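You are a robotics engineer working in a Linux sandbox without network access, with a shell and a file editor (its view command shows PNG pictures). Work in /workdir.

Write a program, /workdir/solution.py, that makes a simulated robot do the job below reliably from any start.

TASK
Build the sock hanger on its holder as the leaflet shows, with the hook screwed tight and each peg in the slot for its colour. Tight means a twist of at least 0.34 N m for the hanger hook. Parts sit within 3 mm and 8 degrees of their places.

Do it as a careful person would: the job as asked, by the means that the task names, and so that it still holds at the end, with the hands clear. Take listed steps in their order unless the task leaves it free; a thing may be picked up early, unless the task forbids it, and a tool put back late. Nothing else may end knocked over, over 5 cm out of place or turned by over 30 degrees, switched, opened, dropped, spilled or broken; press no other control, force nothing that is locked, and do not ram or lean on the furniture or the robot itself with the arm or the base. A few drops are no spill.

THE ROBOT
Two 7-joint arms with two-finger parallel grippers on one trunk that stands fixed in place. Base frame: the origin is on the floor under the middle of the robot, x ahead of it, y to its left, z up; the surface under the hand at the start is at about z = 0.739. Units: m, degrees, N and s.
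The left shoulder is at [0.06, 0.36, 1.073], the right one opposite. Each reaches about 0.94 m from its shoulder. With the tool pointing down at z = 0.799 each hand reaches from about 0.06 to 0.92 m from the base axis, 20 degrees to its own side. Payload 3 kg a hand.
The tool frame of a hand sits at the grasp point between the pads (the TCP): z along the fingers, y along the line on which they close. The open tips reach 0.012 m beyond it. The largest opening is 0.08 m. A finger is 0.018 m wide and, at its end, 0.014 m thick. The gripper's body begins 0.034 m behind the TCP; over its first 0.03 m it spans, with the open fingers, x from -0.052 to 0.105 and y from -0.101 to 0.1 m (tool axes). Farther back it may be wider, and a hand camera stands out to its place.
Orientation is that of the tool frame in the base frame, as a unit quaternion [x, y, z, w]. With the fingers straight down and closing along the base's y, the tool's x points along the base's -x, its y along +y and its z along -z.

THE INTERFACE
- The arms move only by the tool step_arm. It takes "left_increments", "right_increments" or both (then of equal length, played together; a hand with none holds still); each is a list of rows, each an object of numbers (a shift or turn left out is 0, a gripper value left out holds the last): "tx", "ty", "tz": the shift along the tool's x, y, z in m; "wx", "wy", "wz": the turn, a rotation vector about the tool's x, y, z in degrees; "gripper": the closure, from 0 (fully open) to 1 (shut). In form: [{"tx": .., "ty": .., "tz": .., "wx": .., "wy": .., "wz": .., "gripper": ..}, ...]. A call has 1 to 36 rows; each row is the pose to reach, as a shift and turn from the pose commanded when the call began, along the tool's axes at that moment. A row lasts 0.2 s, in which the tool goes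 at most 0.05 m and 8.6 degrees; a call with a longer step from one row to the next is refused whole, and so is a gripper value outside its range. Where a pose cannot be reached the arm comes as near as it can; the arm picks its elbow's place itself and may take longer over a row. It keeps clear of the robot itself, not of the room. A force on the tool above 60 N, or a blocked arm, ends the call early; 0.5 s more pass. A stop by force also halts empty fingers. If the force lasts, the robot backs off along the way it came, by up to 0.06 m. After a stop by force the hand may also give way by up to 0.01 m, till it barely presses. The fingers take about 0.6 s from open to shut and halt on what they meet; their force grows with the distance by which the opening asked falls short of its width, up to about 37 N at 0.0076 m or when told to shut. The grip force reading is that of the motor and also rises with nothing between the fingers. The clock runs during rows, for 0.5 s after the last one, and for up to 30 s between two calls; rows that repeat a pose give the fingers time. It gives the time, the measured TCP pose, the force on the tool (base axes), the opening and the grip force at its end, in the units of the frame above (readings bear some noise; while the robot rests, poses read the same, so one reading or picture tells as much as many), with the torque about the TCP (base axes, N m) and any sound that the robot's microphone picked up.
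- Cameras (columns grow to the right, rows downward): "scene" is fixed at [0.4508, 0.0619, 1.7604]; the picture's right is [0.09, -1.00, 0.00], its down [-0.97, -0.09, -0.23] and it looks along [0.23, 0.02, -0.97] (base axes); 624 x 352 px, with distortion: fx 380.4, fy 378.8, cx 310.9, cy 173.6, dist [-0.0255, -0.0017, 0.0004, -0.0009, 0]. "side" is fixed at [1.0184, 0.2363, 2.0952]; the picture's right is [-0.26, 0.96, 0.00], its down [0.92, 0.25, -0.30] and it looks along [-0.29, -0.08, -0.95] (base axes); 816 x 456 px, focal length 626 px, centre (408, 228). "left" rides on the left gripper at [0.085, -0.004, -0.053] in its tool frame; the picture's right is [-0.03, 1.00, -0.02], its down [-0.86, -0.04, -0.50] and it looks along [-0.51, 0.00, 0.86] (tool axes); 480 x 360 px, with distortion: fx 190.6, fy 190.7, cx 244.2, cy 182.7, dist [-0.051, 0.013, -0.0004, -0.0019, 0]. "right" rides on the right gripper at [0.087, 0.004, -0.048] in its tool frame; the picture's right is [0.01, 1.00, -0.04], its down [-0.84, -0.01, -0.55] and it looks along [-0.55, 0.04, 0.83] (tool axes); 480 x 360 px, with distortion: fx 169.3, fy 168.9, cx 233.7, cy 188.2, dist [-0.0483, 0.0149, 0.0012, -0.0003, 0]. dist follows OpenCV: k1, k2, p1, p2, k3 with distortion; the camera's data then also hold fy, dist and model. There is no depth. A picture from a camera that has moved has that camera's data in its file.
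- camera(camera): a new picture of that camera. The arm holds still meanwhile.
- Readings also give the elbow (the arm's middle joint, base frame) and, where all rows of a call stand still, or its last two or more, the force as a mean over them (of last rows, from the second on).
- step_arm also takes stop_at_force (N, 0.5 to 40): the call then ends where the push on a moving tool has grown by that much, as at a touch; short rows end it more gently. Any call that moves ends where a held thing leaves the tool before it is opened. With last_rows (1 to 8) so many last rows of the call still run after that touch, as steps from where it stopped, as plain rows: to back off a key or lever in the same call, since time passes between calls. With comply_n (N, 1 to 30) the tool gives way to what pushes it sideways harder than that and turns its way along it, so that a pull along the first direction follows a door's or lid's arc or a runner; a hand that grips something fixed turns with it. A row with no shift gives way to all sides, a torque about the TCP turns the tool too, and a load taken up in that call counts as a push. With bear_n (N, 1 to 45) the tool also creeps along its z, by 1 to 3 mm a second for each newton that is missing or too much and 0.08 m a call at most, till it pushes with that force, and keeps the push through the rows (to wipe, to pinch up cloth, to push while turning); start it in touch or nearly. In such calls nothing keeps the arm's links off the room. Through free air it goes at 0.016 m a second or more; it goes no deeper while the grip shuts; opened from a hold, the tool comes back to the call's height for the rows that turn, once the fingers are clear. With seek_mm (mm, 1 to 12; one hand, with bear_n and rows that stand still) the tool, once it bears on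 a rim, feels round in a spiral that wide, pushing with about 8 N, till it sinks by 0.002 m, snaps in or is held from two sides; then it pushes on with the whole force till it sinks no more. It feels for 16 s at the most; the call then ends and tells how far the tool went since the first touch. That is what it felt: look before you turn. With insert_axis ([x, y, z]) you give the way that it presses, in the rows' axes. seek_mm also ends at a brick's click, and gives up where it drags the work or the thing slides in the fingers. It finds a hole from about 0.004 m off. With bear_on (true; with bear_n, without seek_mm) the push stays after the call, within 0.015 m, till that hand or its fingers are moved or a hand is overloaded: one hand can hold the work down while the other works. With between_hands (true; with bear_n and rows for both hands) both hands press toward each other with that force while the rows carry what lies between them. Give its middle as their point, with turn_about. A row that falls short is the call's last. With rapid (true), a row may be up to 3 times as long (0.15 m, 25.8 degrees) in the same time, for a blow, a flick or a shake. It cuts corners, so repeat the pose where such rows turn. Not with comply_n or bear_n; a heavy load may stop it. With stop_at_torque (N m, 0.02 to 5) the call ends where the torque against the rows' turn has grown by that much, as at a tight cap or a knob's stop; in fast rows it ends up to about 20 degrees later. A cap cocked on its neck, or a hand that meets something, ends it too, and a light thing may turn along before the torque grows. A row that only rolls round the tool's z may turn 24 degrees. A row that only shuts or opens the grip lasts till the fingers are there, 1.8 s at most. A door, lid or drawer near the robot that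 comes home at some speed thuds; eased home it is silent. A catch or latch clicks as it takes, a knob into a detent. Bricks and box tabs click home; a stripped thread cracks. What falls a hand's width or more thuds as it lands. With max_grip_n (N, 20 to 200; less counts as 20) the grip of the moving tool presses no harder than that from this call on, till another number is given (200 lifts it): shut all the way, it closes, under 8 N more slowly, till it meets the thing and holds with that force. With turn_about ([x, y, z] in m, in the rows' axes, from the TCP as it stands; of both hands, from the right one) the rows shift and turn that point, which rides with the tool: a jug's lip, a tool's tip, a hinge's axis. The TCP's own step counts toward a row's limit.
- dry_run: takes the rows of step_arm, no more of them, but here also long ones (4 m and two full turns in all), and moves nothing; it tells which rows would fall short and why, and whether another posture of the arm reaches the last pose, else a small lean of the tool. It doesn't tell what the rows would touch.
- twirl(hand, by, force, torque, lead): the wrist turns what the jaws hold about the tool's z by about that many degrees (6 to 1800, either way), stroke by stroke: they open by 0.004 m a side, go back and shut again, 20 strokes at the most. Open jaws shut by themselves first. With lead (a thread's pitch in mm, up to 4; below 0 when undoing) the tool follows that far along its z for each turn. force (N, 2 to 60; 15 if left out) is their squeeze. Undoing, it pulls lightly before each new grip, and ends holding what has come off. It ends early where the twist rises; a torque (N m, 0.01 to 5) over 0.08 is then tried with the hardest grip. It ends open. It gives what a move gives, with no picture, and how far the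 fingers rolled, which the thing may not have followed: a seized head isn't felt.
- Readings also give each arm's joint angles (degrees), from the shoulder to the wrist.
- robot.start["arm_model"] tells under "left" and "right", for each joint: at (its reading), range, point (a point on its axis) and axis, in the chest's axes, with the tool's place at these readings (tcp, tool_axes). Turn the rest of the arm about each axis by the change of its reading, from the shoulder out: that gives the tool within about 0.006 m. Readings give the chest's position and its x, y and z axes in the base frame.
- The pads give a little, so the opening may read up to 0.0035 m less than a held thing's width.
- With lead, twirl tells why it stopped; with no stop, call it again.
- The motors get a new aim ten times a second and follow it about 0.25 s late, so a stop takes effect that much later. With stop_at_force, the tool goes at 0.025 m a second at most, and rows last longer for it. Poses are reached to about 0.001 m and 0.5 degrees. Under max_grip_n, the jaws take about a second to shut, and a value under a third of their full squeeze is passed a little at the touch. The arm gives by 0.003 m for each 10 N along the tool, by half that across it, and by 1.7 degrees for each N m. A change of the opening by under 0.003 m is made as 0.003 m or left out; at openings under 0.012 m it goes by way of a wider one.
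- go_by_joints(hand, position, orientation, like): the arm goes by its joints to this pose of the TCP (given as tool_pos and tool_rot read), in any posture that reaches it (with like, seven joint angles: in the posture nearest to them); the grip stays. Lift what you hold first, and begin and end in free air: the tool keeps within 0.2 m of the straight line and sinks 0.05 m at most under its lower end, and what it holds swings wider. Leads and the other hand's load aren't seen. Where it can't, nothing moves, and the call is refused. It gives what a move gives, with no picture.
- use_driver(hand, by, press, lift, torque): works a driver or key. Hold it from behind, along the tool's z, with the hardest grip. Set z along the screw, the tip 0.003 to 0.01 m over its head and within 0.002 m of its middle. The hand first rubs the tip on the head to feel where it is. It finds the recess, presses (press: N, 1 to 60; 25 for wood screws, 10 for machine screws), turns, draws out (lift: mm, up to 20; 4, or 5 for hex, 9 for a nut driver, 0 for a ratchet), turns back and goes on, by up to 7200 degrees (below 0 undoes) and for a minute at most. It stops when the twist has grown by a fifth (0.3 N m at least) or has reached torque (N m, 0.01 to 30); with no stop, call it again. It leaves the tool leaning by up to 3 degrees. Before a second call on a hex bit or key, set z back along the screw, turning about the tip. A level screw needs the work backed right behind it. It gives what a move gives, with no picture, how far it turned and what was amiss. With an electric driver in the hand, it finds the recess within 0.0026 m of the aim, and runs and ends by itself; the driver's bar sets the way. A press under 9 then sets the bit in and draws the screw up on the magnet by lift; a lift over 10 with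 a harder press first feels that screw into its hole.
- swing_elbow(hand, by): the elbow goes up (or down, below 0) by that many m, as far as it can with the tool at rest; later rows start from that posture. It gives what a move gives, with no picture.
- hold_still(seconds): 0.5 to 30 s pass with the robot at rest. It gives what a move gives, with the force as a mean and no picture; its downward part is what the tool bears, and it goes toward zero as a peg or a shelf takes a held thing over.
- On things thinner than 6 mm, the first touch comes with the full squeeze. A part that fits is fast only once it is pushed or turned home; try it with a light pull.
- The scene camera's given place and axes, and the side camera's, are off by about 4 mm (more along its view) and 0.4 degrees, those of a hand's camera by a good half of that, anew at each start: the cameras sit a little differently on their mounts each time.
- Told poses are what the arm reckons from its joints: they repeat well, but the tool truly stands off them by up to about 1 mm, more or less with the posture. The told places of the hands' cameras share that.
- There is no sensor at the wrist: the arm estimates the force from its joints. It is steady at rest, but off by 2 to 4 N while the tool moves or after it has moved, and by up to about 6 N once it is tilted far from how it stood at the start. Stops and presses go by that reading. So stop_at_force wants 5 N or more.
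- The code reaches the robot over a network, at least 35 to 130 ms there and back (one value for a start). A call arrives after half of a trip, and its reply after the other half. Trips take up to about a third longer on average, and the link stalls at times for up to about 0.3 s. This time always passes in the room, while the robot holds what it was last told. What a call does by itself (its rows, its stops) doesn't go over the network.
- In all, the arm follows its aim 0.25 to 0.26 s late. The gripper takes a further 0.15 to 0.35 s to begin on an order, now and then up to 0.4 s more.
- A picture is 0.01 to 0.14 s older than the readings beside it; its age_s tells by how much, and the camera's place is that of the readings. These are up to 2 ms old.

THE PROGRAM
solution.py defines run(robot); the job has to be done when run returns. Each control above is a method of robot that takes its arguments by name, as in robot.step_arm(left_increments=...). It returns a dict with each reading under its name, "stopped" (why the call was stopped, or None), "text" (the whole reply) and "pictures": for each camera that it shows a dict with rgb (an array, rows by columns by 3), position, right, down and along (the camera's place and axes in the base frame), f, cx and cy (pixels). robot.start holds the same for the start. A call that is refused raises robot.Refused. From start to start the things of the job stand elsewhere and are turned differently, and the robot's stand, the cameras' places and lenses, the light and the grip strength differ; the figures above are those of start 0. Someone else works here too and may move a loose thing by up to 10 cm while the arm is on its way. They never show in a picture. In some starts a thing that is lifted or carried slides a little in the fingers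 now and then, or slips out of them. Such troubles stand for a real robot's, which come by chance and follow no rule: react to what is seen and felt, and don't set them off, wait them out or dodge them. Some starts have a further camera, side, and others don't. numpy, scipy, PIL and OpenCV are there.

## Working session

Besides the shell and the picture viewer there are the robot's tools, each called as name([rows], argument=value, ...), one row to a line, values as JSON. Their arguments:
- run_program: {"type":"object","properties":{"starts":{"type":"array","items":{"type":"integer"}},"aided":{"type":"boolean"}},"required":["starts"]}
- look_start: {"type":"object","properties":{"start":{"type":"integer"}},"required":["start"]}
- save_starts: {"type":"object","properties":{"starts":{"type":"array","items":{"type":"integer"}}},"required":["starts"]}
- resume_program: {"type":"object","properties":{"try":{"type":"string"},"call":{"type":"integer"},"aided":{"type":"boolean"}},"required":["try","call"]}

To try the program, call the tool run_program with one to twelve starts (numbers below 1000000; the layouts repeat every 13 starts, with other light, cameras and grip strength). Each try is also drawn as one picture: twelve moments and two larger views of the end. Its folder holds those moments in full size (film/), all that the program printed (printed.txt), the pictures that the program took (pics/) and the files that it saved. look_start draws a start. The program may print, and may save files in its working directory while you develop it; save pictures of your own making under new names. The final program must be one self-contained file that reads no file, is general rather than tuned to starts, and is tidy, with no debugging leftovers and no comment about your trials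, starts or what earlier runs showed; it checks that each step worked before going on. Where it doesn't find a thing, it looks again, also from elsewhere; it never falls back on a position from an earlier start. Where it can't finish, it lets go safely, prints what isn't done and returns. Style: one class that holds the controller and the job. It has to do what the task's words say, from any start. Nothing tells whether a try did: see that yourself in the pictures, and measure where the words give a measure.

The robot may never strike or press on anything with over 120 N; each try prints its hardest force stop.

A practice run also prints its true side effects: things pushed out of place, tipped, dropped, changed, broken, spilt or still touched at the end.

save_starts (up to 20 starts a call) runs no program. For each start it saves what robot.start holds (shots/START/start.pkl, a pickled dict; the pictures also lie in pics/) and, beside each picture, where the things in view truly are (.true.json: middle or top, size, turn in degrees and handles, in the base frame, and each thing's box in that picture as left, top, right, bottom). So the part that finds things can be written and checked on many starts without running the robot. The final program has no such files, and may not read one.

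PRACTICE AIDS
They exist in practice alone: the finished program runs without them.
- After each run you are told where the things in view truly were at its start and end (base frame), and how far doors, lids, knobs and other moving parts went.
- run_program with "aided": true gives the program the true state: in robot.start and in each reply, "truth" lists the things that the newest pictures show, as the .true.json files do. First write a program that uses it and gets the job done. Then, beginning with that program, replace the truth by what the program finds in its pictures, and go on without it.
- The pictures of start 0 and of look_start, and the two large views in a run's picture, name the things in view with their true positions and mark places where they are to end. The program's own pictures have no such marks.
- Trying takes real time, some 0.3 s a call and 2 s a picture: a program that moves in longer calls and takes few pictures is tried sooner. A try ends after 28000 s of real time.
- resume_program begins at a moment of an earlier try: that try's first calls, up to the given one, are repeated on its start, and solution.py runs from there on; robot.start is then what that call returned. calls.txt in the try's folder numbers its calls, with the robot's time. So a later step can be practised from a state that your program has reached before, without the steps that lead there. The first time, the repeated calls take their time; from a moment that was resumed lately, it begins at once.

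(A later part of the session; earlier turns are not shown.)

run_program(starts=[37,34,1,2,3,5,10,12], aided=true)

```text
start 37: the program ran to its end; ended at 1451 s after 933 calls; force stops 0; side effects: none; picture: runs/029_start37/film.png
truly, at the start (base frame, m): hanger hub middle [0.889, 0.288, 0.766], turned 89.0 degrees; hanger arm middle [0.683, -0.069, 0.751], turned 44.0 degrees; hanger arm middle [0.688, 0.132, 0.751], turned -95.0 degrees; hanger arm middle [0.871, -0.064, 0.751], turned 18.0 degrees; hanger arm middle [0.588, 0.045, 0.751], turned -90.0 degrees; hanger peg middle [0.593, -0.258, 0.787], turned 74.0 degrees; hanger peg middle [0.625, -0.312, 0.787], turned 74.0 degrees; hanger peg middle [0.815, -0.384, 0.787], turned 59.0 degrees; hanger peg middle [0.637, -0.27, 0.787], turned 74.0 degrees; hanger peg middle [0.754, -0.398, 0.787], turned 59.0 degrees; hanger peg middle [0.581, -0.299, 0.787], turned 74.0 degrees; hanger peg middle [0.798, -0.323, 0.787], turned 59.0 degrees; hanger peg middle [0.776, -0.36, 0.787], turned 59.0 degrees; hanger peg middle [0.613, -0.354, 0.787], turned 74.0 degrees; hanger peg middle [0.793, -0.421, 0.787], turned 59.0 degrees; hanger peg middle [0.569, -0.341, 0.787], turned 74.0 degrees
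truly, at the end (base frame, m): hanger hub middle [0.729, -0.073, 0.817], turned 41.0 degrees; hanger arm middle [0.675, -0.013, 0.818], turned 133.0 degrees; hanger arm middle [0.669, -0.128, 0.818], turned -138.0 degrees; hanger arm middle [0.79, -0.019, 0.818], turned 42.0 degrees; hanger arm middle [0.784, -0.134, 0.818], turned -48.0 degrees; hanger peg middle [0.773, -0.034, 0.799], turned 41.0 degrees; hanger peg middle [0.685, -0.113, 0.799], turned 42.0 degrees; hanger peg middle [0.69, -0.03, 0.799], turned 133.0 degrees; hanger peg middle [0.768, -0.117, 0.799], turned -48.0 degrees; hanger peg middle [0.79, -0.141, 0.799], turned 132.0 degrees; hanger peg middle [0.668, -0.006, 0.799], turned -48.0 degrees; hanger peg middle [0.797, -0.012, 0.799], turned -138.0 degrees; hanger peg middle [0.662, -0.134, 0.799], turned 42.0 degrees; hanger peg middle [0.811, -0.165, 0.799], turned 132.0 degrees; hanger peg middle [0.647, 0.018, 0.799], turned -48.0 degrees; hanger peg middle [0.638, -0.156, 0.799], turned 42.0 degrees

start 34: the program ran to its end; ended at 1524 s after 891 calls; force stops 0; side effects: none; picture: runs/029_start34/film.png
truly, at the start (base frame, m): hanger hub middle [0.654, 0.255, 0.775], turned -6.0 degrees; hanger arm middle [0.545, 0.13, 0.76], turned 96.0 degrees; hanger arm middle [0.575, 0.397, 0.76], turned -35.0 degrees; hanger arm middle [0.844, 0.493, 0.76], turned -129.0 degrees; hanger arm middle [0.819, 0.221, 0.76], turned -140.0 degrees; hanger peg middle [0.651, -0.129, 0.796], turned 105.0 degrees; hanger peg middle [0.695, -0.118, 0.796], turned 105.0 degrees; hanger peg middle [0.789, -0.058, 0.796], turned 89.0 degrees; hanger peg middle [0.673, -0.034, 0.796], turned 105.0 degrees; hanger peg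 middle [0.788, -0.102, 0.796], turned 89.0 degrees; hanger peg middle [0.684, -0.076, 0.796], turned 105.0 degrees; hanger peg middle [0.834, -0.016, 0.796], turned 89.0 degrees; hanger peg middle [0.833, -0.102, 0.796], turned 89.0 degrees; hanger peg middle [0.64, -0.087, 0.796], turned -73.0 degrees; hanger peg middle [0.789, -0.015, 0.796], turned 89.0 degrees; hanger peg middle [0.629, -0.046, 0.796], turned 105.0 degrees
truly, at the end (base frame, m): hanger hub middle [0.701, 0.162, 0.826], turned -128.0 degrees; hanger arm middle [0.752, 0.225, 0.827], turned 51.0 degrees; hanger arm middle [0.764, 0.112, 0.827], turned -38.0 degrees; hanger arm middle [0.639, 0.213, 0.827], turned 141.0 degrees; hanger arm middle [0.652, 0.098, 0.827], turned -128.0 degrees; hanger peg middle [0.747, 0.126, 0.809], turned 142.0 degrees; hanger peg middle [0.656, 0.199, 0.808], turned 141.0 degrees; hanger peg middle [0.665, 0.116, 0.808], turned 52.0 degrees; hanger peg middle [0.738, 0.207, 0.808], turned -129.0 degrees; hanger peg middle [0.646, 0.091, 0.808], turned 52.0 degrees; hanger peg middle [0.772, 0.106, 0.808], turned -39.0 degrees; hanger peg middle [0.758, 0.232, 0.808], turned 51.0 degrees; hanger peg middle [0.632, 0.219, 0.808], turned 141.0 degrees; hanger peg middle [0.607, 0.239, 0.808], turned -36.0 degrees; hanger peg middle [0.797, 0.086, 0.808], turned 142.0 degrees; hanger peg middle [0.778, 0.257, 0.808], turned 51.0 degrees

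start 1: the program ran to its end; ended at 1489 s after 857 calls; force stops 0; side effects: none; picture: runs/029_start1/film.png
truly, at the start (base frame, m): hanger hub middle [0.57, 0.006, 0.759], turned -115.0 degrees; hanger arm middle [0.604, 0.226, 0.744], turned 10.0 degrees; hanger arm middle [0.73, 0.341, 0.744], turned -104.0 degrees; hanger arm middle [0.593, 0.365, 0.744], turned 54.0 degrees; hanger arm middle [0.758, 0.108, 0.744], turned -86.0 degrees; hanger peg middle [0.629, -0.137, 0.781], turned 108.0 degrees; hanger peg middle [0.702, -0.208, 0.781], turned 108.0 degrees; hanger peg middle [0.784, -0.134, 0.781], turned 104.0 degrees; hanger peg middle [0.657, -0.223, 0.781], turned 108.0 degrees; hanger peg middle [0.806, -0.221, 0.781], turned 104.0 degrees; hanger peg middle [0.643, -0.18, 0.781], turned 108.0 degrees; hanger peg middle [0.84, -0.166, 0.781], turned 104.0 degrees; hanger peg middle [0.795, -0.178, 0.781], turned 104.0 degrees; hanger peg middle [0.688, -0.165, 0.781], turned 108.0 degrees; hanger peg middle [0.83, -0.123, 0.781], turned 104.0 degrees; hanger peg middle [0.674, -0.123, 0.781], turned 108.0 degrees
truly, at the end (base frame, m): hanger hub middle [0.713, 0.038, 0.812], turned -41.0 degrees; hanger arm middle [0.649, 0.093, 0.814], turned 139.0 degrees; hanger arm middle [0.776, -0.017, 0.814], turned -41.0 degrees; hanger arm middle [0.767, 0.102, 0.814], turned 50.0 degrees; hanger arm middle [0.658, -0.026, 0.814], turned -131.0 degrees; hanger peg middle [0.752, 0.084, 0.794], turned 50.0 degrees; hanger peg middle [0.673, -0.008, 0.794], turned 50.0 degrees; hanger peg middle [0.758, -0.002, 0.794], turned -41.0 degrees; hanger peg middle [0.667, 0.078, 0.794], turned 138.0 degrees; hanger peg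 middle [0.652, -0.033, 0.794], turned 48.0 degrees; hanger peg middle [0.774, 0.11, 0.794], turned 50.0 degrees; hanger peg middle [0.783, -0.023, 0.794], turned 140.0 degrees; hanger peg middle [0.642, 0.099, 0.794], turned -41.0 degrees; hanger peg middle [0.63, -0.058, 0.794], turned 49.0 degrees; hanger peg middle [0.617, 0.121, 0.794], turned 139.0 degrees; hanger peg middle [0.795, 0.135, 0.794], turned 50.0 degrees

start 2: the program ran to its end; ended at 2240 s after 950 calls; force stops 0; side effects: none; picture: runs/029_start2/film.png
truly, at the start (base frame, m): hanger hub middle [0.923, 0.543, 0.763], turned 104.0 degrees; hanger arm middle [0.65, 0.357, 0.748], turned 82.0 degrees; hanger arm middle [0.772, 0.506, 0.748], turned -87.0 degrees; hanger arm middle [0.576, 0.253, 0.748], turned -40.0 degrees; hanger arm middle [0.702, 0.337, 0.748], turned 81.0 degrees; hanger peg middle [0.588, -0.095, 0.784], turned 95.0 degrees; hanger peg middle [0.637, -0.135, 0.784], turned 95.0 degrees; hanger peg middle [0.751, -0.102, 0.784], turned 57.0 degrees; hanger peg middle [0.634, -0.091, 0.784], turned 95.0 degrees; hanger peg middle [0.813, -0.09, 0.784], turned 57.0 degrees; hanger peg middle [0.592, -0.138, 0.784], turned 93.0 degrees; hanger peg middle [0.789, -0.126, 0.784], turned -123.0 degrees; hanger peg middle [0.765, -0.163, 0.784], turned 57.0 degrees; hanger peg middle [0.641, -0.178, 0.784], turned 95.0 degrees; hanger peg middle [0.727, -0.138, 0.784], turned 57.0 degrees; hanger peg middle [0.596, -0.182, 0.784], turned 95.0 degrees
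truly, at the end (base frame, m): hanger hub middle [0.718, 0.347, 0.763], turned 90.0 degrees; hanger arm middle [0.637, 0.346, 0.756], turned -179.0 degrees; hanger arm middle [0.718, 0.266, 0.761], turned -90.0 degrees; hanger arm middle [0.799, 0.348, 0.771], turned 1.0 degrees; hanger arm middle [0.719, 0.428, 0.761], turned 90.0 degrees; hanger peg middle [0.588, -0.095, 0.784], turned 95.0 degrees; hanger peg middle [0.637, -0.135, 0.784], turned 95.0 degrees; hanger peg middle [0.751, -0.102, 0.784], turned 57.0 degrees; hanger peg middle [0.634, -0.091, 0.784], turned 95.0 degrees; hanger peg middle [0.813, -0.09, 0.784], turned 57.0 degrees; hanger peg middle [0.592, -0.138, 0.784], turned 93.0 degrees; hanger peg middle [0.789, -0.126, 0.784], turned -123.0 degrees; hanger peg middle [0.765, -0.163, 0.784], turned 57.0 degrees; hanger peg middle [0.641, -0.178, 0.784], turned 95.0 degrees; hanger peg middle [0.727, -0.138, 0.784], turned 57.0 degrees; hanger peg middle [0.596, -0.182, 0.784], turned 95.0 degrees
The hanger isn't finished: no teal hub can be brought to its seat. Parts not in place: hub, arm 1, arm 2, arm 3, arm 4, hook, yellow peg of arm 1, yellow peg of arm 2, yellow peg of arm 3, yellow peg of arm 4, blue peg of arm 1, blue peg of arm 2, blue peg of arm 3, blue peg of arm 4, red peg of arm 1, red peg of arm 2, red peg of arm 3, red peg of arm 4.

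start 3: the program ran to its end; ended at 1353 s after 792 calls; force stops 0; side effects: none; picture: runs/029_start3/film.png
truly, at the start (base frame, m): hanger hub middle [0.835, 0.515, 0.758], turned -158.0 degrees; hanger arm middle [0.884, 0.251, 0.742], turned -165.0 degrees; hanger arm middle [0.635, 0.142, 0.742], turned 175.0 degrees; hanger arm middle [0.669, 0.292, 0.742], turned 12.0 degrees; hanger arm middle [0.784, 0.345, 0.742], turned -76.0 degrees; hanger peg middle [0.603, -0.166, 0.78], turned 74.0 degrees; hanger peg middle [0.624, -0.265, 0.78], turned 74.0 degrees; hanger peg middle [0.804, -0.192, 0.78], turned 59.0 degrees; hanger peg middle [0.636, -0.222, 0.78], turned 74.0 degrees; hanger peg middle [0.781, -0.23, 0.78], turned -119.0 degrees; hanger peg middle [0.591, -0.209, 0.78], turned 74.0 degrees; hanger peg middle [0.828, -0.153, 0.78], turned 59.0 degrees; hanger peg middle [0.821, -0.255, 0.78], turned 59.0 degrees; hanger peg middle [0.648, -0.178, 0.78], turned 74.0 degrees; hanger peg middle [0.868, -0.178, 0.78], turned 59.0 degrees; hanger peg middle [0.578, -0.252, 0.78], turned 74.0 degrees
truly, at the end (base frame, m): hanger hub middle [0.719, 0.074, 0.811], turned 135.0 degrees; hanger arm middle [0.661, 0.135, 0.812], turned 134.0 degrees; hanger arm middle [0.78, 0.133, 0.812], turned 44.0 degrees; hanger arm middle [0.658, 0.015, 0.812], turned -136.0 degrees; hanger arm middle [0.778, 0.013, 0.812], turned -45.0 degrees; hanger peg middle [0.763, 0.116, 0.793], turned -136.0 degrees; hanger peg middle [0.677, 0.118, 0.793], turned 133.0 degrees; hanger peg middle [0.762, 0.03, 0.793], turned 136.0 degrees; hanger peg middle [0.675, 0.032, 0.793], turned -136.0 degrees; hanger peg middle [0.785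, 0.006, 0.793], turned -44.0 degrees; hanger peg middle [0.787, 0.139, 0.793], turned 44.0 degrees; hanger peg middle [0.654, 0.142, 0.793], turned 134.0 degrees; hanger peg middle [0.651, 0.008, 0.792], turned 44.0 degrees; hanger peg middle [0.811, 0.162, 0.793], turned 44.0 degrees; hanger peg middle [0.631, 0.166, 0.793], turned 134.0 degrees; hanger peg middle [0.809, -0.017, 0.793], turned 134.0 degrees

start 5: the program ran to its end; ended at 1145 s after 604 calls; force stops 0; side effects: none; picture: runs/029_start5/film.png
truly, at the start (base frame, m): hanger hub middle [0.625, 0.166, 0.772], turned -43.0 degrees; hanger arm middle [0.65, 0.345, 0.758], turned 62.0 degrees; hanger arm middle [0.822, 0.326, 0.758], turned -178.0 degrees; hanger arm middle [0.742, 0.128, 0.758], turned -79.0 degrees; hanger arm middle [0.788, 0.279, 0.758], turned 0.0 degrees; hanger peg middle [0.656, -0.166, 0.793], turned -95.0 degrees; hanger peg middle [0.693, -0.255, 0.793], turned 85.0 degrees; hanger peg middle [0.824, -0.264, 0.793], turned 99.0 degrees; hanger peg middle [0.701, -0.17, 0.793], turned 87.0 degrees; hanger peg middle [0.787, -0.313, 0.793], turned 99.0 degrees; hanger peg middle [0.652, -0.208, 0.793], turned 85.0 degrees; hanger peg middle [0.781, -0.271, 0.793], turned 99.0 degrees; hanger peg middle [0.831, -0.306, 0.793], turned -80.0 degrees; hanger peg middle [0.697, -0.213, 0.793], turned 85.0 degrees; hanger peg middle [0.774, -0.229, 0.793], turned 99.0 degrees; hanger peg middle [0.648, -0.251, 0.793], turned 85.0 degrees
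truly, at the end (base frame, m): hanger hub middle [0.726, 0.102, 0.772], turned 159.0 degrees; hanger arm middle [0.697, 0.028, 0.77], turned -111.0 degrees; hanger arm middle [0.8, 0.074, 0.77], turned -21.0 degrees; hanger arm middle [0.652, 0.131, 0.77], turned 159.0 degrees; hanger arm middle [0.754, 0.177, 0.77], turned 69.0 degrees; hanger peg middle [0.661, -0.185, 0.793], turned -99.0 degrees; hanger peg middle [0.691, -0.276, 0.793], turned 81.0 degrees; hanger peg middle [0.824, -0.264, 0.793], turned 99.0 degrees; hanger peg middle [0.704, -0.192, 0.793], turned 82.0 degrees; hanger peg middle [0.787, -0.313, 0.793], turned 99.0 degrees; hanger peg middle [0.654, -0.227, 0.793], turned 81.0 degrees; hanger peg middle [0.781, -0.271, 0.793], turned 99.0 degrees; hanger peg middle [0.831, -0.306, 0.793], turned -80.0 degrees; hanger peg middle [0.697, -0.234, 0.793], turned 81.0 degrees; hanger peg middle [0.774, -0.229, 0.793], turned 99.0 degrees; hanger peg middle [0.647, -0.269, 0.793], turned 81.0 degrees
The hanger isn't finished: no teal hub can be brought to its seat. Parts not in place: hub, arm 1, arm 2, arm 3, arm 4, hook, yellow peg of arm 1, yellow peg of arm 2, yellow peg of arm 3, yellow peg of arm 4, blue peg of arm 1, blue peg of arm 2, blue peg of arm 3, blue peg of arm 4, red peg of arm 1, red peg of arm 2, red peg of arm 3, red peg of arm 4.

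start 10: the program ran to its end; ended at 1487 s after 879 calls; force stops 0; side effects: none; picture: runs/029_start10/film.png
truly, at the start (base frame, m): hanger hub middle [0.759, 0.237, 0.773], turned 10.0 degrees; hanger arm middle [0.634, 0.24, 0.758], turned 73.0 degrees; hanger arm middle [0.918, 0.14, 0.758], turned 96.0 degrees; hanger arm middle [0.622, 0.109, 0.758], turned 176.0 degrees; hanger arm middle [0.834, 0.042, 0.758], turned -32.0 degrees; hanger peg middle [0.624, -0.279, 0.794], turned -97.0 degrees; hanger peg middle [0.621, -0.323, 0.794], turned 86.0 degrees; hanger peg middle [0.766, -0.317, 0.794], turned 60.0 degrees; hanger peg middle [0.67, -0.282, 0.794], turned 86.0 degrees; hanger peg middle [0.788, -0.279, 0.794], turned 60.0 degrees; hanger peg middle [0.664, -0.37, 0.794], turned 86.0 degrees; hanger peg middle [0.81, -0.241, 0.794], turned 60.0 degrees; hanger peg middle [0.85, -0.264, 0.794], turned 60.0 degrees; hanger peg middle [0.667, -0.326, 0.794], turned 86.0 degrees; hanger peg middle [0.806, -0.34, 0.794], turned 60.0 degrees; hanger peg middle [0.618, -0.367, 0.794], turned 89.0 degrees
truly, at the end (base frame, m): hanger hub middle [0.733, -0.033, 0.825], turned 41.0 degrees; hanger arm middle [0.795, 0.021, 0.826], turned 41.0 degrees; hanger arm middle [0.678, 0.029, 0.826], turned 132.0 degrees; hanger arm middle [0.787, -0.094, 0.826], turned -48.0 degrees; hanger arm middle [0.671, -0.087, 0.826], turned -139.0 degrees; hanger peg middle [0.778, 0.006, 0.807], turned -142.0 degrees; hanger peg middle [0.693, 0.011, 0.807], turned 131.0 degrees; hanger peg middle [0.688, -0.072, 0.807], turned -139.0 degrees; hanger peg middle [0.772, -0.077, 0.807], turned -47.0 degrees; hanger peg middle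 [0.671, 0.036, 0.807], turned -48.0 degrees; hanger peg middle [0.794, -0.101, 0.807], turned 131.0 degrees; hanger peg middle [0.663, -0.093, 0.807], turned 41.0 degrees; hanger peg middle [0.802, 0.028, 0.807], turned 41.0 degrees; hanger peg middle [0.827, 0.049, 0.807], turned -139.0 degrees; hanger peg middle [0.815, -0.126, 0.807], turned 132.0 degrees; hanger peg middle [0.639, -0.115, 0.807], turned 41.0 degrees

start 12: the program ran to its end; ended at 433 s after 232 calls; force stops 0; side effects: sh hook is still touched; sh arm4 does not stay where it was left; picture: runs/029_start12/film.png
truly, at the start (base frame, m): hanger hub middle [0.783, -0.118, 0.763], turned 97.0 degrees; hanger arm middle [0.596, 0.189, 0.747], turned -89.0 degrees; hanger arm middle [0.901, 0.244, 0.747], turned 146.0 degrees; hanger arm middle [0.883, 0.369, 0.747], turned -156.0 degrees; hanger arm middle [0.672, -0.065, 0.747], turned 121.0 degrees; hanger peg middle [0.813, -0.317, 0.785], turned 96.0 degrees; hanger peg middle [0.679, -0.314, 0.785], turned 93.0 degrees; hanger peg middle [0.854, -0.223, 0.785], turned 98.0 degrees; hanger peg middle [0.806, -0.226, 0.785], turned 96.0 degrees; hanger peg middle [0.676, -0.268, 0.785], turned 92.0 degrees; hanger peg middle [0.681, -0.359, 0.785], turned 93.0 degrees; hanger peg middle [0.86, -0.313, 0.785], turned 94.0 degrees; hanger peg middle [0.726, -0.311, 0.785], turned -83.0 degrees; hanger peg middle [0.729, -0.356, 0.785], turned 93.0 degrees; hanger peg middle [0.857, -0.268, 0.785], turned 94.0 degrees; hanger peg middle [0.81, -0.272, 0.785], turned -86.0 degrees
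truly, at the end (base frame, m): hanger hub middle [0.539, 0.653, 0.979], turned 91.0 degrees; hanger arm middle [0.623, 0.657, 0.964], turned 3.0 degrees; hanger arm middle [0.455, 0.651, 0.989], turned -178.0 degrees; hanger arm middle [0.54, 0.569, 0.967], turned -90.0 degrees; hanger arm middle [0.537, 0.738, 0.987], turned 92.0 degrees; hanger peg middle [0.813, -0.317, 0.785], turned 96.0 degrees; hanger peg middle [0.679, -0.314, 0.785], turned 93.0 degrees; hanger peg middle [0.854, -0.223, 0.785], turned 98.0 degrees; hanger peg middle [0.806, -0.226, 0.785], turned 96.0 degrees; hanger peg middle [0.676, -0.268, 0.785], turned 92.0 degrees; hanger peg middle [0.681, -0.359, 0.785], turned 93.0 degrees; hanger peg middle [0.86, -0.313, 0.785], turned 94.0 degrees; hanger peg middle [0.726, -0.311, 0.785], turned -83.0 degrees; hanger peg middle [0.729, -0.356, 0.785], turned 93.0 degrees; hanger peg middle [0.857, -0.268, 0.785], turned 94.0 degrees; hanger peg middle [0.81, -0.272, 0.785], turned -86.0 degrees
The hanger isn't finished: row 1 steps farther than a row can; nothing moved. Parts not in place: hook, yellow peg of arm 1, yellow peg of arm 2, yellow peg of arm 3, yellow peg of arm 4, blue peg of arm 1, blue peg of arm 2, blue peg of arm 3, blue peg of arm 4, red peg of arm 1, red peg of arm 2, red peg of arm 3, red peg of arm 4.
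```

```bash
cd /workdir && dev/st runs/029_*; for s in 2 5 12; do echo == $s; n=$(grep -n "^ *screw" runs/029_start$s/log.txt | head -1 | cut -d: -f1); m=$(grep -n "=screw\|^ *put_aside" runs/029_start$s/log.txt | head -1 | cut -d: -f1); dev/ln 029_start$s $n $n 170;  dev/ln 029_start$s $((m-22)) $((m+22)) 150; done
```

```text
9_start1 huR0 !con:100 !con:115 S@16 huR1 feel arL7 arL1 arL3 hoL50t93> S@35 arL0 hoL16t108> hoL0 !con:613 !con:630 S@49 hoL0 !scr:955 S@61 hoL6 peR4 peL3 peR3 peR2 peR5 peL2 peR1 peR1 peR4 peR4 peL1 peR0 swin swin swin swin
_start10 arL34> S@14 arL46> !pic:192 arL46> !pic:218 arL46> !con:234 !con:250 S@24 arL44> S@30 huL1 feel arR6 arR3 arL0 arL0 hoL14t94> hoR0 !scr:892 S@59 hoR0 !scr:1017 S@66 hoR6 peL6 peR3 peR2 peR2 peR7 push peR2 peR1 peR0 peR7 peR2 peR1 peR0 swin swin
_start12 huR12 arL16> arL7 arL7 arL5 arL4 hoL18t94> hoL4 put_ !tra:593 !del:594 SLIP !tra:599 !del:600
9_start2 huL44> S@14 huL0 arL3 arL1 arL0 arL0 hoL15t93> hoL0 !con:525 !con:542 S@40 hoL0 !scr:771 S@52 LOST S@76 S@87 arL9t8 S@102 !tra:1162 S@124 !tra:1302 !tra:1310 arL14t7> !con:1423 !con:1438 S@146 !tra:1486 S@171 LOST arL7t5> !con:1858 !con:1873 S@210 arL7> !con:1927 !con:1942 S@218 arL10t17> !con:2044 !con:2059 S@232 arL8t4> !pic:2145 arL10t4> !pic:2169 arL11t5> S@243 LOST
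9_start3 huL2 arL1 arL1 arL6 arL1 hoL26t94> hoL12t94> !con:442 !con:457 S@34 hoL15t94> hoL0 peR5 peR3 peR2 peL2 peR6 peR4 peL1 peR0 peR4 peL4 peR4 peR2 swin swin swin swin
_start34 huL3 arL3 arL3 arL2 arL0 hoL19t92> hoL22t92> hoL48t93> S@35 hoL17t92> hoL0 !scr:801 S@48 hoL6 !scr:968 S@63 hoL6 peR5 peL3 peL3 peL2 peL9 push peR7 push peL2 peR0 peR5 peL4 peL0 peL0 swin swin
_start37 arL8> huL4 feel arR10 arR2 arL1 arL0 hoL15t95> hoR0 !scr:706 S@38 hoR0 peR4 push peR3 peR2 push peR2 push peR4 push peR1 peR1 peR0 peR6 push peR1 push peR1 push peR0 push swin swin
9_start5 huL1 arL4 arL3 arL2 arL1 hoL19t93> hoL1 !con:440 !con:457 S@34 hoL1 !scr:782 S@46 S@54 LOST S@78 S@83 S@88 S@93 arL47t25> S@99 S@104 LOST
== 2
 screw move[0.3 left hook/teal(724.7 164.5 840.0|y20.8 t0.1) grip(0.0 0.0 71.5|y180.0 t180.0) end(724.4 164.5 828.3|y20.4 t0.0) final=hook]
 #306 l 1r [724.4 164.7 900.9] F [-2.1, 2.2, 19.8] Tz 0.09 w6.7/34 t579 
 #307 l 1r [724.6 164.6 900.9] F [-2.1, 1.6, 19.5] Tz 0.08 w6.7/34 t580 
 #308 l 1r [724.5 164.6 900.9] F [-1.1, 1.6, 20.1] Tz 0.11 w6.7/34 t581 
 #309 l 1r [724.8 164.4 900.9] F [-2.5, 2.5, 22.6] Tz 0.08 w6.7/34 t582 
 #310 l 1r [724.5 164.7 900.8] F [-2.8, 0.9, 21.8] Tz 0.0 w6.7/35 t582 
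 #311 l 1r [724.4 164.6 900.7] F [-1.9, 3.0, 22.1] Tz 0.03 w6.7/34 t583 
 #312 l 1r [724.3 164.6 900.7] F [-1.7, 3.0, 21.4] Tz -0.03 w6.7/34 t584 
 #313 l 1r [724.9 164.4 900.7] F [-5.1, 2.0, 24.1] Tz 0.03 w6.7/34 t585 
 #314 l 1r [724.7 164.5 900.7] F [-4.4, 3.0, 23.4] Tz -0.03 w6.7/34 t586 
 #315 l 1r [724.8 164.5 900.6] F [-4.8, 2.7, 23.5] Tz 0.03 w6.7/33 t586 
 #316 l 1r [724.6 164.4 900.6] F [-4.9, 3.7, 23.5] Tz 0.11 w6.7/33 t587 
 #317 l 1r [724.8 164.5 900.3] F [-4.4, 3.2, 25.7] Tz 0.02 w6.7/34 t588 
 #318 l 1r [724.9 164.4 900.3] F [-3.6, 3.5, 25.9] Tz -0.05 w6.7/34 t589 
 #319 l 1r [724.9 164.3 900.3] F [-4.5, 2.9, 26.8] Tz -0.01 w6.7/34 t590 
 #320 l 1r [724.7 164.4 900.2] F [-3.7, 3.8, 26.3] Tz 0.08 w6.7/34 t590 
 #321 l 1r [724.6 164.5 900.1] F [-2.9, 4.7, 26.9] Tz -0.07 w6.7/34 t591 
 #322 l 1r [724.4 164.6 900.1] F [-3.6, 3.9, 26.6] Tz -0.06 w6.7/34 t592 
 #323 l 1r [724.4 164.6 900. ] F [-4.2, 4.5, 26.0] Tz 0.1 w6.7/34 t593 
 =tighten False 
 #324 l 1r g60 [724.6 164.8 900. ] F [-0.5, 1.2, 1.0] Tz 0.03 w59.7/0 t595 
 #325 l 20r [722.4 164.2 886.7] F [-1.8, 1.0, 1.1] Tz 0.06 w59.7/0 t600 
 #326 l 1r g0 [722.4 164.1 886.4] F [-1.4, 0.8, 0.3] Tz 0.09 w0.0/25 t601 
 =screw False 
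 #327 l 1r g26 [722.4 164. 886.4] F [-1.7, 0.8, 1.1] Tz 0.1 w25.9/0 t602 
 #328 l 4r [722.1 164.2 931.1] F [-0.9, 1.1, 0.6] Tz 0.0 w25.9/0 t604 
 search hook/teal(724.4 164.5 829.2|y23.0 t0.0)
 look_at [0.7244 0.1645 0.7386] 0.3 -70
 travel left (702.2 225.6 948.4|y110.0 t180.0) 0.08
 #329 l 9r g80 [702.3 224.8 948.7] F [-0.9, 0.7, 1.7] Tz 0.06 w79.9/0 t606 
 PIC 53 left
 look_at [0.7244 0.1645 0.7386] 0.3 70
 travel left (702.2 103.4 948.4|y-110.0 t180.0) 0.08
 #331 l 18r g80 [702.3 103.9 947.8] F [-0.7, 1.5, 1.1] Tz 0.1 w79.9/0 t611 
 PIC 54 left
 look_at [0.73 0.164 0.8566] 0.16 -110
 travel left (728.3 159.3 945.2|y70.0 t180.0) 0.08
 #333 l 20r g80 [724.5 152.4 945.7] F [-1.0, -0.1, 0.4] Tz -0.05 w79.9/0 t616 
 #334 l 3r g80 [728.3 159.3 945.1] F [-1.3, 2.0, 0.7] Tz 0.06 w79.9/0 t617 
 PIC 55 left
== 5
 screw move[1.1 left hook/teal(742.0 1.4 846.6|y-166.2 t0.3) grip(0.0 0.0 70.0|y-0.0 t180.0) end(741.5 1.9 834.7|y-166.4 t0.0) final=hook]
 #366 l 1r [741.1 1.9 905. ] F [-0.3, -1.5, -0.5] Tz -0.1 w5.9/45 t581 
 #367 l 1r [741.6 2. 904.1] F [-0.4, -2.9, -1.8] Tz -0.03 w5.7/45 t581 
 #368 l 1r [741.8 2.3 905.1] F [-0.1, -1.6, -1.1] Tz 0.01 w5.7/45 t582 
 #369 l 1r [741.7 1.9 904.4] F [0.0, -1.2, -1.6] Tz 0.04 w5.7/45 t583 
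 #370 l 1r [741.8 1.9 904.6] F [-0.4, -1.7, -1.0] Tz -0.08 w5.7/46 t584 
 #371 l 1r [741.8 1.9 904.9] F [-1.0, -0.7, -0.5] Tz -0.08 w5.7/45 t584 
 #372 l 1r [741.1 2.5 904.6] F [-0.3, -1.3, -0.3] Tz 0.02 w5.7/45 t585 
 #373 l 1r [741.9 2.2 905.2] F [-0.3, -1.3, -1.5] Tz -0.02 w5.7/45 t586 
 #374 l 1r [741.7 2. 904.5] F [-1.8, -2.2, -1.0] Tz -0.04 w5.7/45 t587 
 #375 l 1r [741.6 1.6 904.7] F [-0.3, -1.9, -1.0] Tz -0.06 w5.7/46 t588 
 #376 l 1r [741.3 1.9 904.6] F [0.4, -1.9, -0.6] Tz -0.07 w5.7/45 t588 
 #377 l 1r [741.2 1.8 904.3] F [-0.3, -1.2, -1.2] Tz -0.06 w5.7/45 t589 
 #378 l 1r [741.1 1.5 904.9] F [-0.7, -2.3, 0.0] Tz -0.12 w5.7/46 t590 
 #379 l 1r [741.9 2.4 904.3] F [0.5, -2.5, -0.5] Tz -0.04 w5.7/46 t591 
 #380 l 1r [741.6 2.2 904.7] F [0.0, -2.0, -1.4] Tz -0.01 w5.7/44 t591 
 #381 l 1r [741.4 2. 904.5] F [-1.1, -1.0, -1.1] Tz 0.04 w5.7/45 t592 
 #382 l 1r [741.8 1.7 904.5] F [0.4, -1.5, -1.5] Tz 0.0 w5.7/45 t593 
 =tighten False 
 #383 l 1r g60 [741.8 1.6 904.3] F [-1.0, -3.0, 0.7] Tz -0.02 w60.0/0 t594 
 #384 l 20r [741.2 1.4 905.4] F [-0.4, -1.6, 1.1] Tz -0.16 w60.0/0 t599 
 #385 l 3r [741.2 1.6 905.6] F [-1.1, -2.0, 0.8] Tz -0.07 w60.0/0 t600 
 #386 l 1r g0 [740.8 1.9 905.4] F [-0.3, -2.0, -0.6] Tz 0.0 w0.0/27 t602 
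 =screw False 
 #387 l 1r g26 [740.8 1.9 905.4] F [-0.4, -2.0, -0.6] Tz 0.0 w26.0/0 t603 
 #388 l 4r [741. 1.9 950.5] F [0.0, -1.2, 0.0] Tz -0.07 w26.0/0 t604 
 search hook/teal(741.5 1.9 835.4|y11.5 t0.0)
 look_at [0.7415 0.0019 0.7468] 0.3 -70
 travel left (719.3 63.0 956.6|y110.0 t180.0) 0.08
 #389 l 11r g80 [718.9 62.7 956.8] F [0.1, -2.5, 0.8] Tz -0.07 w80.0/0 t607 
 PIC 47 left
 look_at [0.7415 0.0019 0.7468] 0.3 70
 travel left (699.7 -47.9 956.6|y-130.0 t180.0) 0.08
 #391 l 16r g80 [700.6 -47.2 956.2] F [0.3, -1.2, 0.2] Tz -0.04 w80.0/0 t611 
 PIC 48 left
 look_at [ 0.754 -0.01 0.8648] 0.16 -110
 travel left (754.0 20.2 933.2|y90.0 t170.0) 0.08
 #393 l 18r g80 [753.5 20.4 933.1] F [0.3, -1.6, 1.5] Tz -0.05 w80.0/0 t616 
 PIC 49 left
== 12
 screw move[4.0 left hook/teal(762.8 -9.9 841.7|y-162.0 t0.1) grip(0.0 0.0 75.0|y-0.0 t180.0) end(762.4 -9.6 830.6|y-162.0 t0.0) final=hook]
 #205 l 1r [762.4 -10. 911.3] F [-1.3, -2.2, 5.2] Tz -0.08 w6.8/47 t400 
 #206 l 1r [762.7 -9.9 911.3] F [-1.5, -2.1, 5.8] Tz -0.13 w6.8/46 t401 
 #207 l 1r [762.3 -10.1 911.3] F [-1.3, -2.0, 7.5] Tz -0.16 w6.8/47 t402 
 #208 l 1r [762.3 -10.1 911.2] F [-1.4, -1.5, 8.2] Tz -0.16 w6.8/47 t403 
 #209 l 1r [762.4 -10.1 911.2] F [-1.3, -1.8, 8.4] Tz -0.06 w6.8/47 t404 
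 #210 l 1r [762.4 -10.1 911.2] F [-1.8, -2.4, 9.1] Tz -0.09 w6.8/47 t404 
 #211 l 1r [762.4 -10. 911.2] F [-1.4, -3.0, 9.3] Tz -0.19 w6.8/47 t405 
 #212 l 1r [762.6 -9.3 911.1] F [-0.7, -4.1, 9.4] Tz -0.15 w6.8/46 t406 
 #213 l 1r [762.5 -9.4 911.1] F [-0.8, -4.1, 9.9] Tz -0.24 w6.8/47 t407 
 #214 l 1r [762.5 -9.5 911. ] F [-1.0, -3.9, 10.2] Tz -0.22 w6.8/47 t408 
 #215 l 1r [762.5 -9.5 911. ] F [-0.8, -3.4, 9.8] Tz -0.27 w6.8/47 t409 
 #216 l 1r [762.5 -9.5 911. ] F [-1.2, -3.4, 10.1] Tz -0.32 w6.8/47 t409 
 #217 l 1r [762.6 -9.4 911. ] F [-1.6, -3.9, 9.5] Tz -0.19 w6.8/47 t410 
 #218 l 1r [762.3 -9.2 911. ] F [-0.4, -3.1, 11.7] Tz -0.29 w6.8/47 t411 
 #219 l 1r [762.8 -9.2 911. ] F [0.0, -3.0, 11.1] Tz -0.32 w6.8/47 t412 
 #220 l 1r [762.9 -9.2 911. ] F [-0.9, -3.0, 10.7] Tz -0.27 w6.8/48 t412 
 #221 l 1r [762.6 -9.5 910.9] F [-1.3, -2.2, 12.4] Tz -0.34 w6.8/47 t413 
 #222 l 1r [762.5 -9.4 910.8] F [-1.2, -2.9, 13.0] Tz -0.34 w6.8/47 t414 
 =tighten False 
 #223 l 1r g60 [762.6 -9.1 910.6] F [-0.8, -0.7, -0.7] Tz -0.35 w59.8/0 t416 
 #224 l 20r [761.9 -7.9 902.9] F [-0.5, -0.3, -0.1] Tz -0.19 w59.8/0 t420 
 #225 l 1r g0 [761.5 -8.3 902.6] F [-0.6, -1.5, -0.2] Tz -0.22 w6.5/47 t422 
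put_aside move[4.0 left hook/teal(762.4 -9.6 836.0|y10.1 t0.0) grip(0.0 0.0 75.0|y-0.0 t180.0) end(762.4 -9.6 830.6|y-162.0 t0.0) final=hook]
 travel left (750.0 160.0 841.5|y-180.0 t180.0)
 #226 l 12r [751.1 159.7 852.4] F [-7.3, 3.1, 18.8] Tz 0.0 w6.5/47 t425 
 #227 l 1r [750.8 159.4 850.9] F [-9.1, 3.4, 31.7] Tz 0.1 w6.5/47 t426 
 =travel False 
 =deliver False 
 travel left (690.0 240.0 841.5|y-180.0 t180.0)
 #228 l 3r [691.4 238.9 833.4] F [-0.9, 1.0, 3.1] Tz -0.2 w0.0/36 t428 STOP stopped in row 3 (left hand): the held thing left the tool; the commanded 
 =travel False 
 =deliver False 
=put_aside False 
 #229 l 1r g26 [691.5 239. 833.4] F [-1.0, 1.9, 3.9] Tz -0.14 w25.9/0 t429 
 #230 l 4r [690.9 239.3 877. ] F [0.3, 1.3, -2.6] Tz -0.21 w25.9/0 t430 
#231 l 12r [ 550.3 660.5 1060.5] F [0.6, -0.6, -3.4] Tz -0.09 w25.9/0 t433 
```

```bash
cd /workdir && s=5; n=$(grep -n "^ *screw" runs/029_start$s/log.txt | head -1 | cut -d: -f1); dev/ln 029_start$s $n 790 150 | awk '/ 1r \[/{c++; if(c%9!=0) next} {print}' | tail -52; dev/ln 029_start5 795 900 170 | grep -v "^ *#\|travel\|look_at\|PIC" | head -30
```

```text
 #226 l 1r g60 [741. 2.1 906.2] F [0.6, -1.3, 0.4] Tz -0.05 w60.2/0 t445 
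 #227 l 20r [741.4 1.7 906.8] F [0.5, -1.6, 1.8] Tz -0.06 w60.2/0 t449 
 #228 l 3r [741.4 2.4 907. ] F [0.4, -1.8, 0.1] Tz 0.1 w60.2/0 t450 
 #229 l 1r g0 [741.5 2.5 907.4] F [-0.1, -1.5, 0.3] Tz 0.16 w6.5/45 t452 
 #230 l 20r {'stop_at_torque': 0.5} [741.4 1.5 906.6] F [-0.3, -1.3, 0.9] Tz 0.11 w6.5/45 t457 
 #231 l 3r {'stop_at_torque': 0.5} [741.5 1.6 906.5] F [-1.7, -2.7, 3.2] Tz 0.13 w6.5/45 t458 
 #232 l 1r g60 [741.6 2.2 906.1] F [0.3, -2.3, 0.5] Tz -0.1 w60.4/0 t459 
 #233 l 20r [741.9 1.8 907.3] F [-0.7, -1.2, 1.1] Tz -0.01 w60.4/0 t464 
 #234 l 3r [741.4 1.3 907.2] F [-0.1, -1.0, 0.2] Tz 0.04 w60.4/0 t465 
 #235 l 1r g0 [741.4 2.1 906.8] F [-0.5, -1.0, 0.4] Tz 0.05 w6.5/45 t467 
 tighten left [185] 0
 #241 l 1r [741.5 1.9 906.8] F [0.7, -1.5, 4.8] Tz 0.04 w6.5/45 t471 
 #250 l 1r [742. 1.7 906.5] F [-0.2, -3.5, 7.6] Tz 0.15 w6.5/45 t478 
 #259 l 1r [741.5 1.5 906.1] F [1.0, -4.4, 8.8] Tz 0.16 w6.5/46 t485 
 #268 l 1r [741.4 2. 906.2] F [-0.2, -3.5, 13.5] Tz 0.01 w6.5/45 t492 
 #277 l 1r [741.8 2.1 906. ] F [-1.5, -4.1, 16.0] Tz 0.24 w6.5/45 t499 
 =tighten False 
 #283 l 1r g60 [741.3 1.9 905.7] F [-0.4, -0.7, 1.0] Tz -0.07 w59.9/0 t505 
 #284 l 20r [740. 3.2 895.2] F [-0.3, -1.3, 1.2] Tz 0.04 w59.9/0 t510 
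 PIC 46 left
 refit hook 0.85 n188 /1 d [-1. 0.1 0.9] [ 0. -0. 0.5] (740.5 2.0 837.1|y12.0 t0.0) 
 #286 l 3r [742. 2.3 907.7] F [0.6, -1.2, -0.5] Tz -0.19 w59.9/0 t511 
 #287 l 1r g0 [742. 2.1 908. ] F [0.4, -1.5, -0.4] Tz -0.1 w6.5/44 t513 
 tighten left [184] 0
 #291 l 1r [741.3 2.1 907.9] F [0.1, -3.3, 5.6] Tz 0.15 w6.5/46 t516 
 #300 l 1r [741.6 1.5 907.5] F [-1.0, -3.9, 11.8] Tz 0.11 w6.5/45 t523 
 #309 l 1r [742. 1.9 907.3] F [-1.4, -6.4, 18.8] Tz -0.05 w6.5/46 t530 
 #318 l 1r [741.7 1.8 907.1] F [-1.6, -7.0, 23.7] Tz 0.01 w6.5/45 t537 
 #327 l 1r [741.5 1.8 906.7] F [-4.8, -3.1, 30.5] Tz 0.11 w6.5/45 t544 
 =tighten False 
 #334 l 1r g60 [741.2 2.2 905.1] F [0.1, -0.9, 1.0] Tz -0.08 w59.9/0 t551 
 #335 l 20r [740.2 6.2 885.9] F [-0.2, -0.9, 1.3] Tz 0.12 w59.9/0 t556 
 #336 l 1r g0 [740.4 6.5 885.7] F [-0.3, -0.9, 1.5] Tz 0.04 w5.9/45 t557 
 tighten left [184] 0
 #337 l 3r [741.8 1.3 905.9] F [-0.5, -2.0, -1.1] Tz -0.04 w5.9/45 t558 
 #340 l 1r [741.4 2.1 905.7] F [-0.2, -1.6, -1.9] Tz -0.02 w5.9/45 t561 
 #349 l 1r [741.9 2.3 905.2] F [0.2, -2.2, -1.3] Tz -0.06 w5.9/45 t568 
 #358 l 1r [741.2 1.6 904.9] F [-0.3, -2.3, -1.5] Tz 0.09 w5.9/45 t574 
 #367 l 1r [741.6 2. 904.1] F [-0.4, -2.9, -1.8] Tz -0.03 w5.7/45 t581 
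 #376 l 1r [741.3 1.9 904.6] F [0.4, -1.9, -0.6] Tz -0.07 w5.7/45 t588 
 =tighten False 
 #383 l 1r g60 [741.8 1.6 904.3] F [-1.0, -3.0, 0.7] Tz -0.02 w60.0/0 t594 
 #384 l 20r [741.2 1.4 905.4] F [-0.4, -1.6, 1.1] Tz -0.16 w60.0/0 t599 
 #385 l 3r [741.2 1.6 905.6] F [-1.1, -2.0, 0.8] Tz -0.07 w60.0/0 t600 
 #386 l 1r g0 [740.8 1.9 905.4] F [-0.3, -2.0, -0.6] Tz 0.0 w0.0/27 t602 
 =screw False 
 #387 l 1r g26 [740.8 1.9 905.4] F [-0.4, -2.0, -0.6] Tz 0.0 w26.0/0 t603 
 #388 l 4r [741. 1.9 950.5] F [0.0, -1.2, 0.0] Tz -0.07 w26.0/0 t604 
 search hook/teal(741.5 1.9 835.4|y11.5 t0.0)
 look_at [0.7415 0.0019 0.7468] 0.3 -70
 travel left (719.3 63.0 956.6|y110.0 t180.0) 0.08
 #389 l 11r g80 [718.9 62.7 956.8] F [0.1, -2.5, 0.8] Tz -0.07 w80.0/0 t607 
 take_note hook/teal(747.1 -10.7 843.8|y25.2 t27.3) view51
 =search True cpu7.1
 inspect
 refit holder 0.81 n183 /3 d [-0.4 -0.3 -0. ] [ 0. 0. -0.] (740.8 1.5 746.8|y43.3 t0.0) 
 refit hub 0.32 n22 /3 d [0. 0. 0.] [-0. 0. 0.] (741.5 1.9 796.2|y43.6 t0.0) TRUE d[ 1.5 -6.9 10.1] y158.0 t27
 refit arm 0.32 n66 /8 d [0. 0. 0.] [-0. 0. -0.] (798.0 56.3 812.9|y43.7 t0.0) TRUE d[-18. 7.7 24.2] y63.0 t25
 refit arm 0.21 n49 /8 d [0. 0. 0.] [-0. 0. -0.] (686.2 59.1 812.9|y133.6 t0.0) TRUE d[-12.2 -37.1 37.2] y158.0 t24
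 refit arm 0.28 n54 /8 d [0. 0. 0.] [-0. 0. -0.] (683.4 -52.4 812.9|y-136.6 t0.0) TRUE d[ 24.6 -21.6 -12.8] y-118.0 t29
 refit arm 0.41 n68 /8 d [0. 0. 0.] [0. 0. 0.] (794.6 -56.3 812.9|y-47.3 t0.0) TRUE d[ 15.4 23.3 -24.8] y-21.0 t30
 refit holder 0.81 n153 /3 d [ 0.3 -0.5 -0. ] [-0. -0. 0.] (741.0 1.0 746.8|y43.4 t0.0) 
 refit hub 0.31 n15 /3 d [0. 0. 0.] [-0. 0. 0.] (741.5 1.9 796.2|y43.6 t0.0) TRUE d[ 1.5 -6.9 10.1] y158.0 t27
 refit arm 0.45 n69 /8 d [0. 0. 0.] [-0. 0. -0.] (798.0 56.3 812.9|y43.7 t0.0) TRUE d[-18. 7.7 24.2] y63.0 t25
 refit arm 0.49 n116 /8 d [0. 0. 0.] [-0. 0. -0.] (686.2 59.1 812.9|y133.6 t0.0) TRUE d[-12.2 -37.1 37.2] y158.0 t24
 refit arm 0.31 n52 /8 d [0. 0. 0.] [-0. 0. -0.] (683.4 -52.4 812.9|y-136.6 t0.0) TRUE d[ 24.6 -21.6 -12.8] y-118.0 t29
 refit arm 0.40 n83 /8 d [0. 0. 0.] [0. 0. 0.] (794.6 -56.3 812.9|y-47.3 t0.0) TRUE d[ 15.4 23.3 -24.8] y-21.0 t30
 refit holder 0.79 n170 /3 d [0.3 0.9 0. ] [-0. -0. 0.1] (741.3 1.9 746.8|y43.4 t0.0) 
 refit hub 0.37 n28 /3 d [0. 0. 0.] [-0. 0. 0.] (741.5 1.9 796.2|y43.6 t0.0) TRUE d[ 1.5 -6.9 10.1] y158.0 t27
 refit arm 0.37 n88 /8 d [0. 0. 0.] [-0. 0. -0.] (798.0 56.3 812.9|y43.7 t0.0) TRUE d[-18. 7.7 24.2] y63.0 t25
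 refit arm 0.36 n52 /8 d [0. 0. 0.] [-0. 0. -0.] (686.2 59.1 812.9|y133.6 t0.0) TRUE d[-12.2 -37.1 37.2] y158.0 t24
 refit arm 0.31 n74 /8 d [0. 0. 0.] [-0. 0. -0.] (683.4 -52.4 812.9|y-136.6 t0.0) TRUE d[ 24.6 -21.6 -12.8] y-118.0 t29
 refit arm 0.45 n61 /8 d [0. 0. 0.] [0. 0. 0.] (794.6 -56.3 812.9|y-47.3 t0.0) TRUE d[ 15.4 23.3 -24.8] y-21.0 t30
 search hub/teal(741.5 1.9 796.2|y43.6 t0.0)
 overview 0
```

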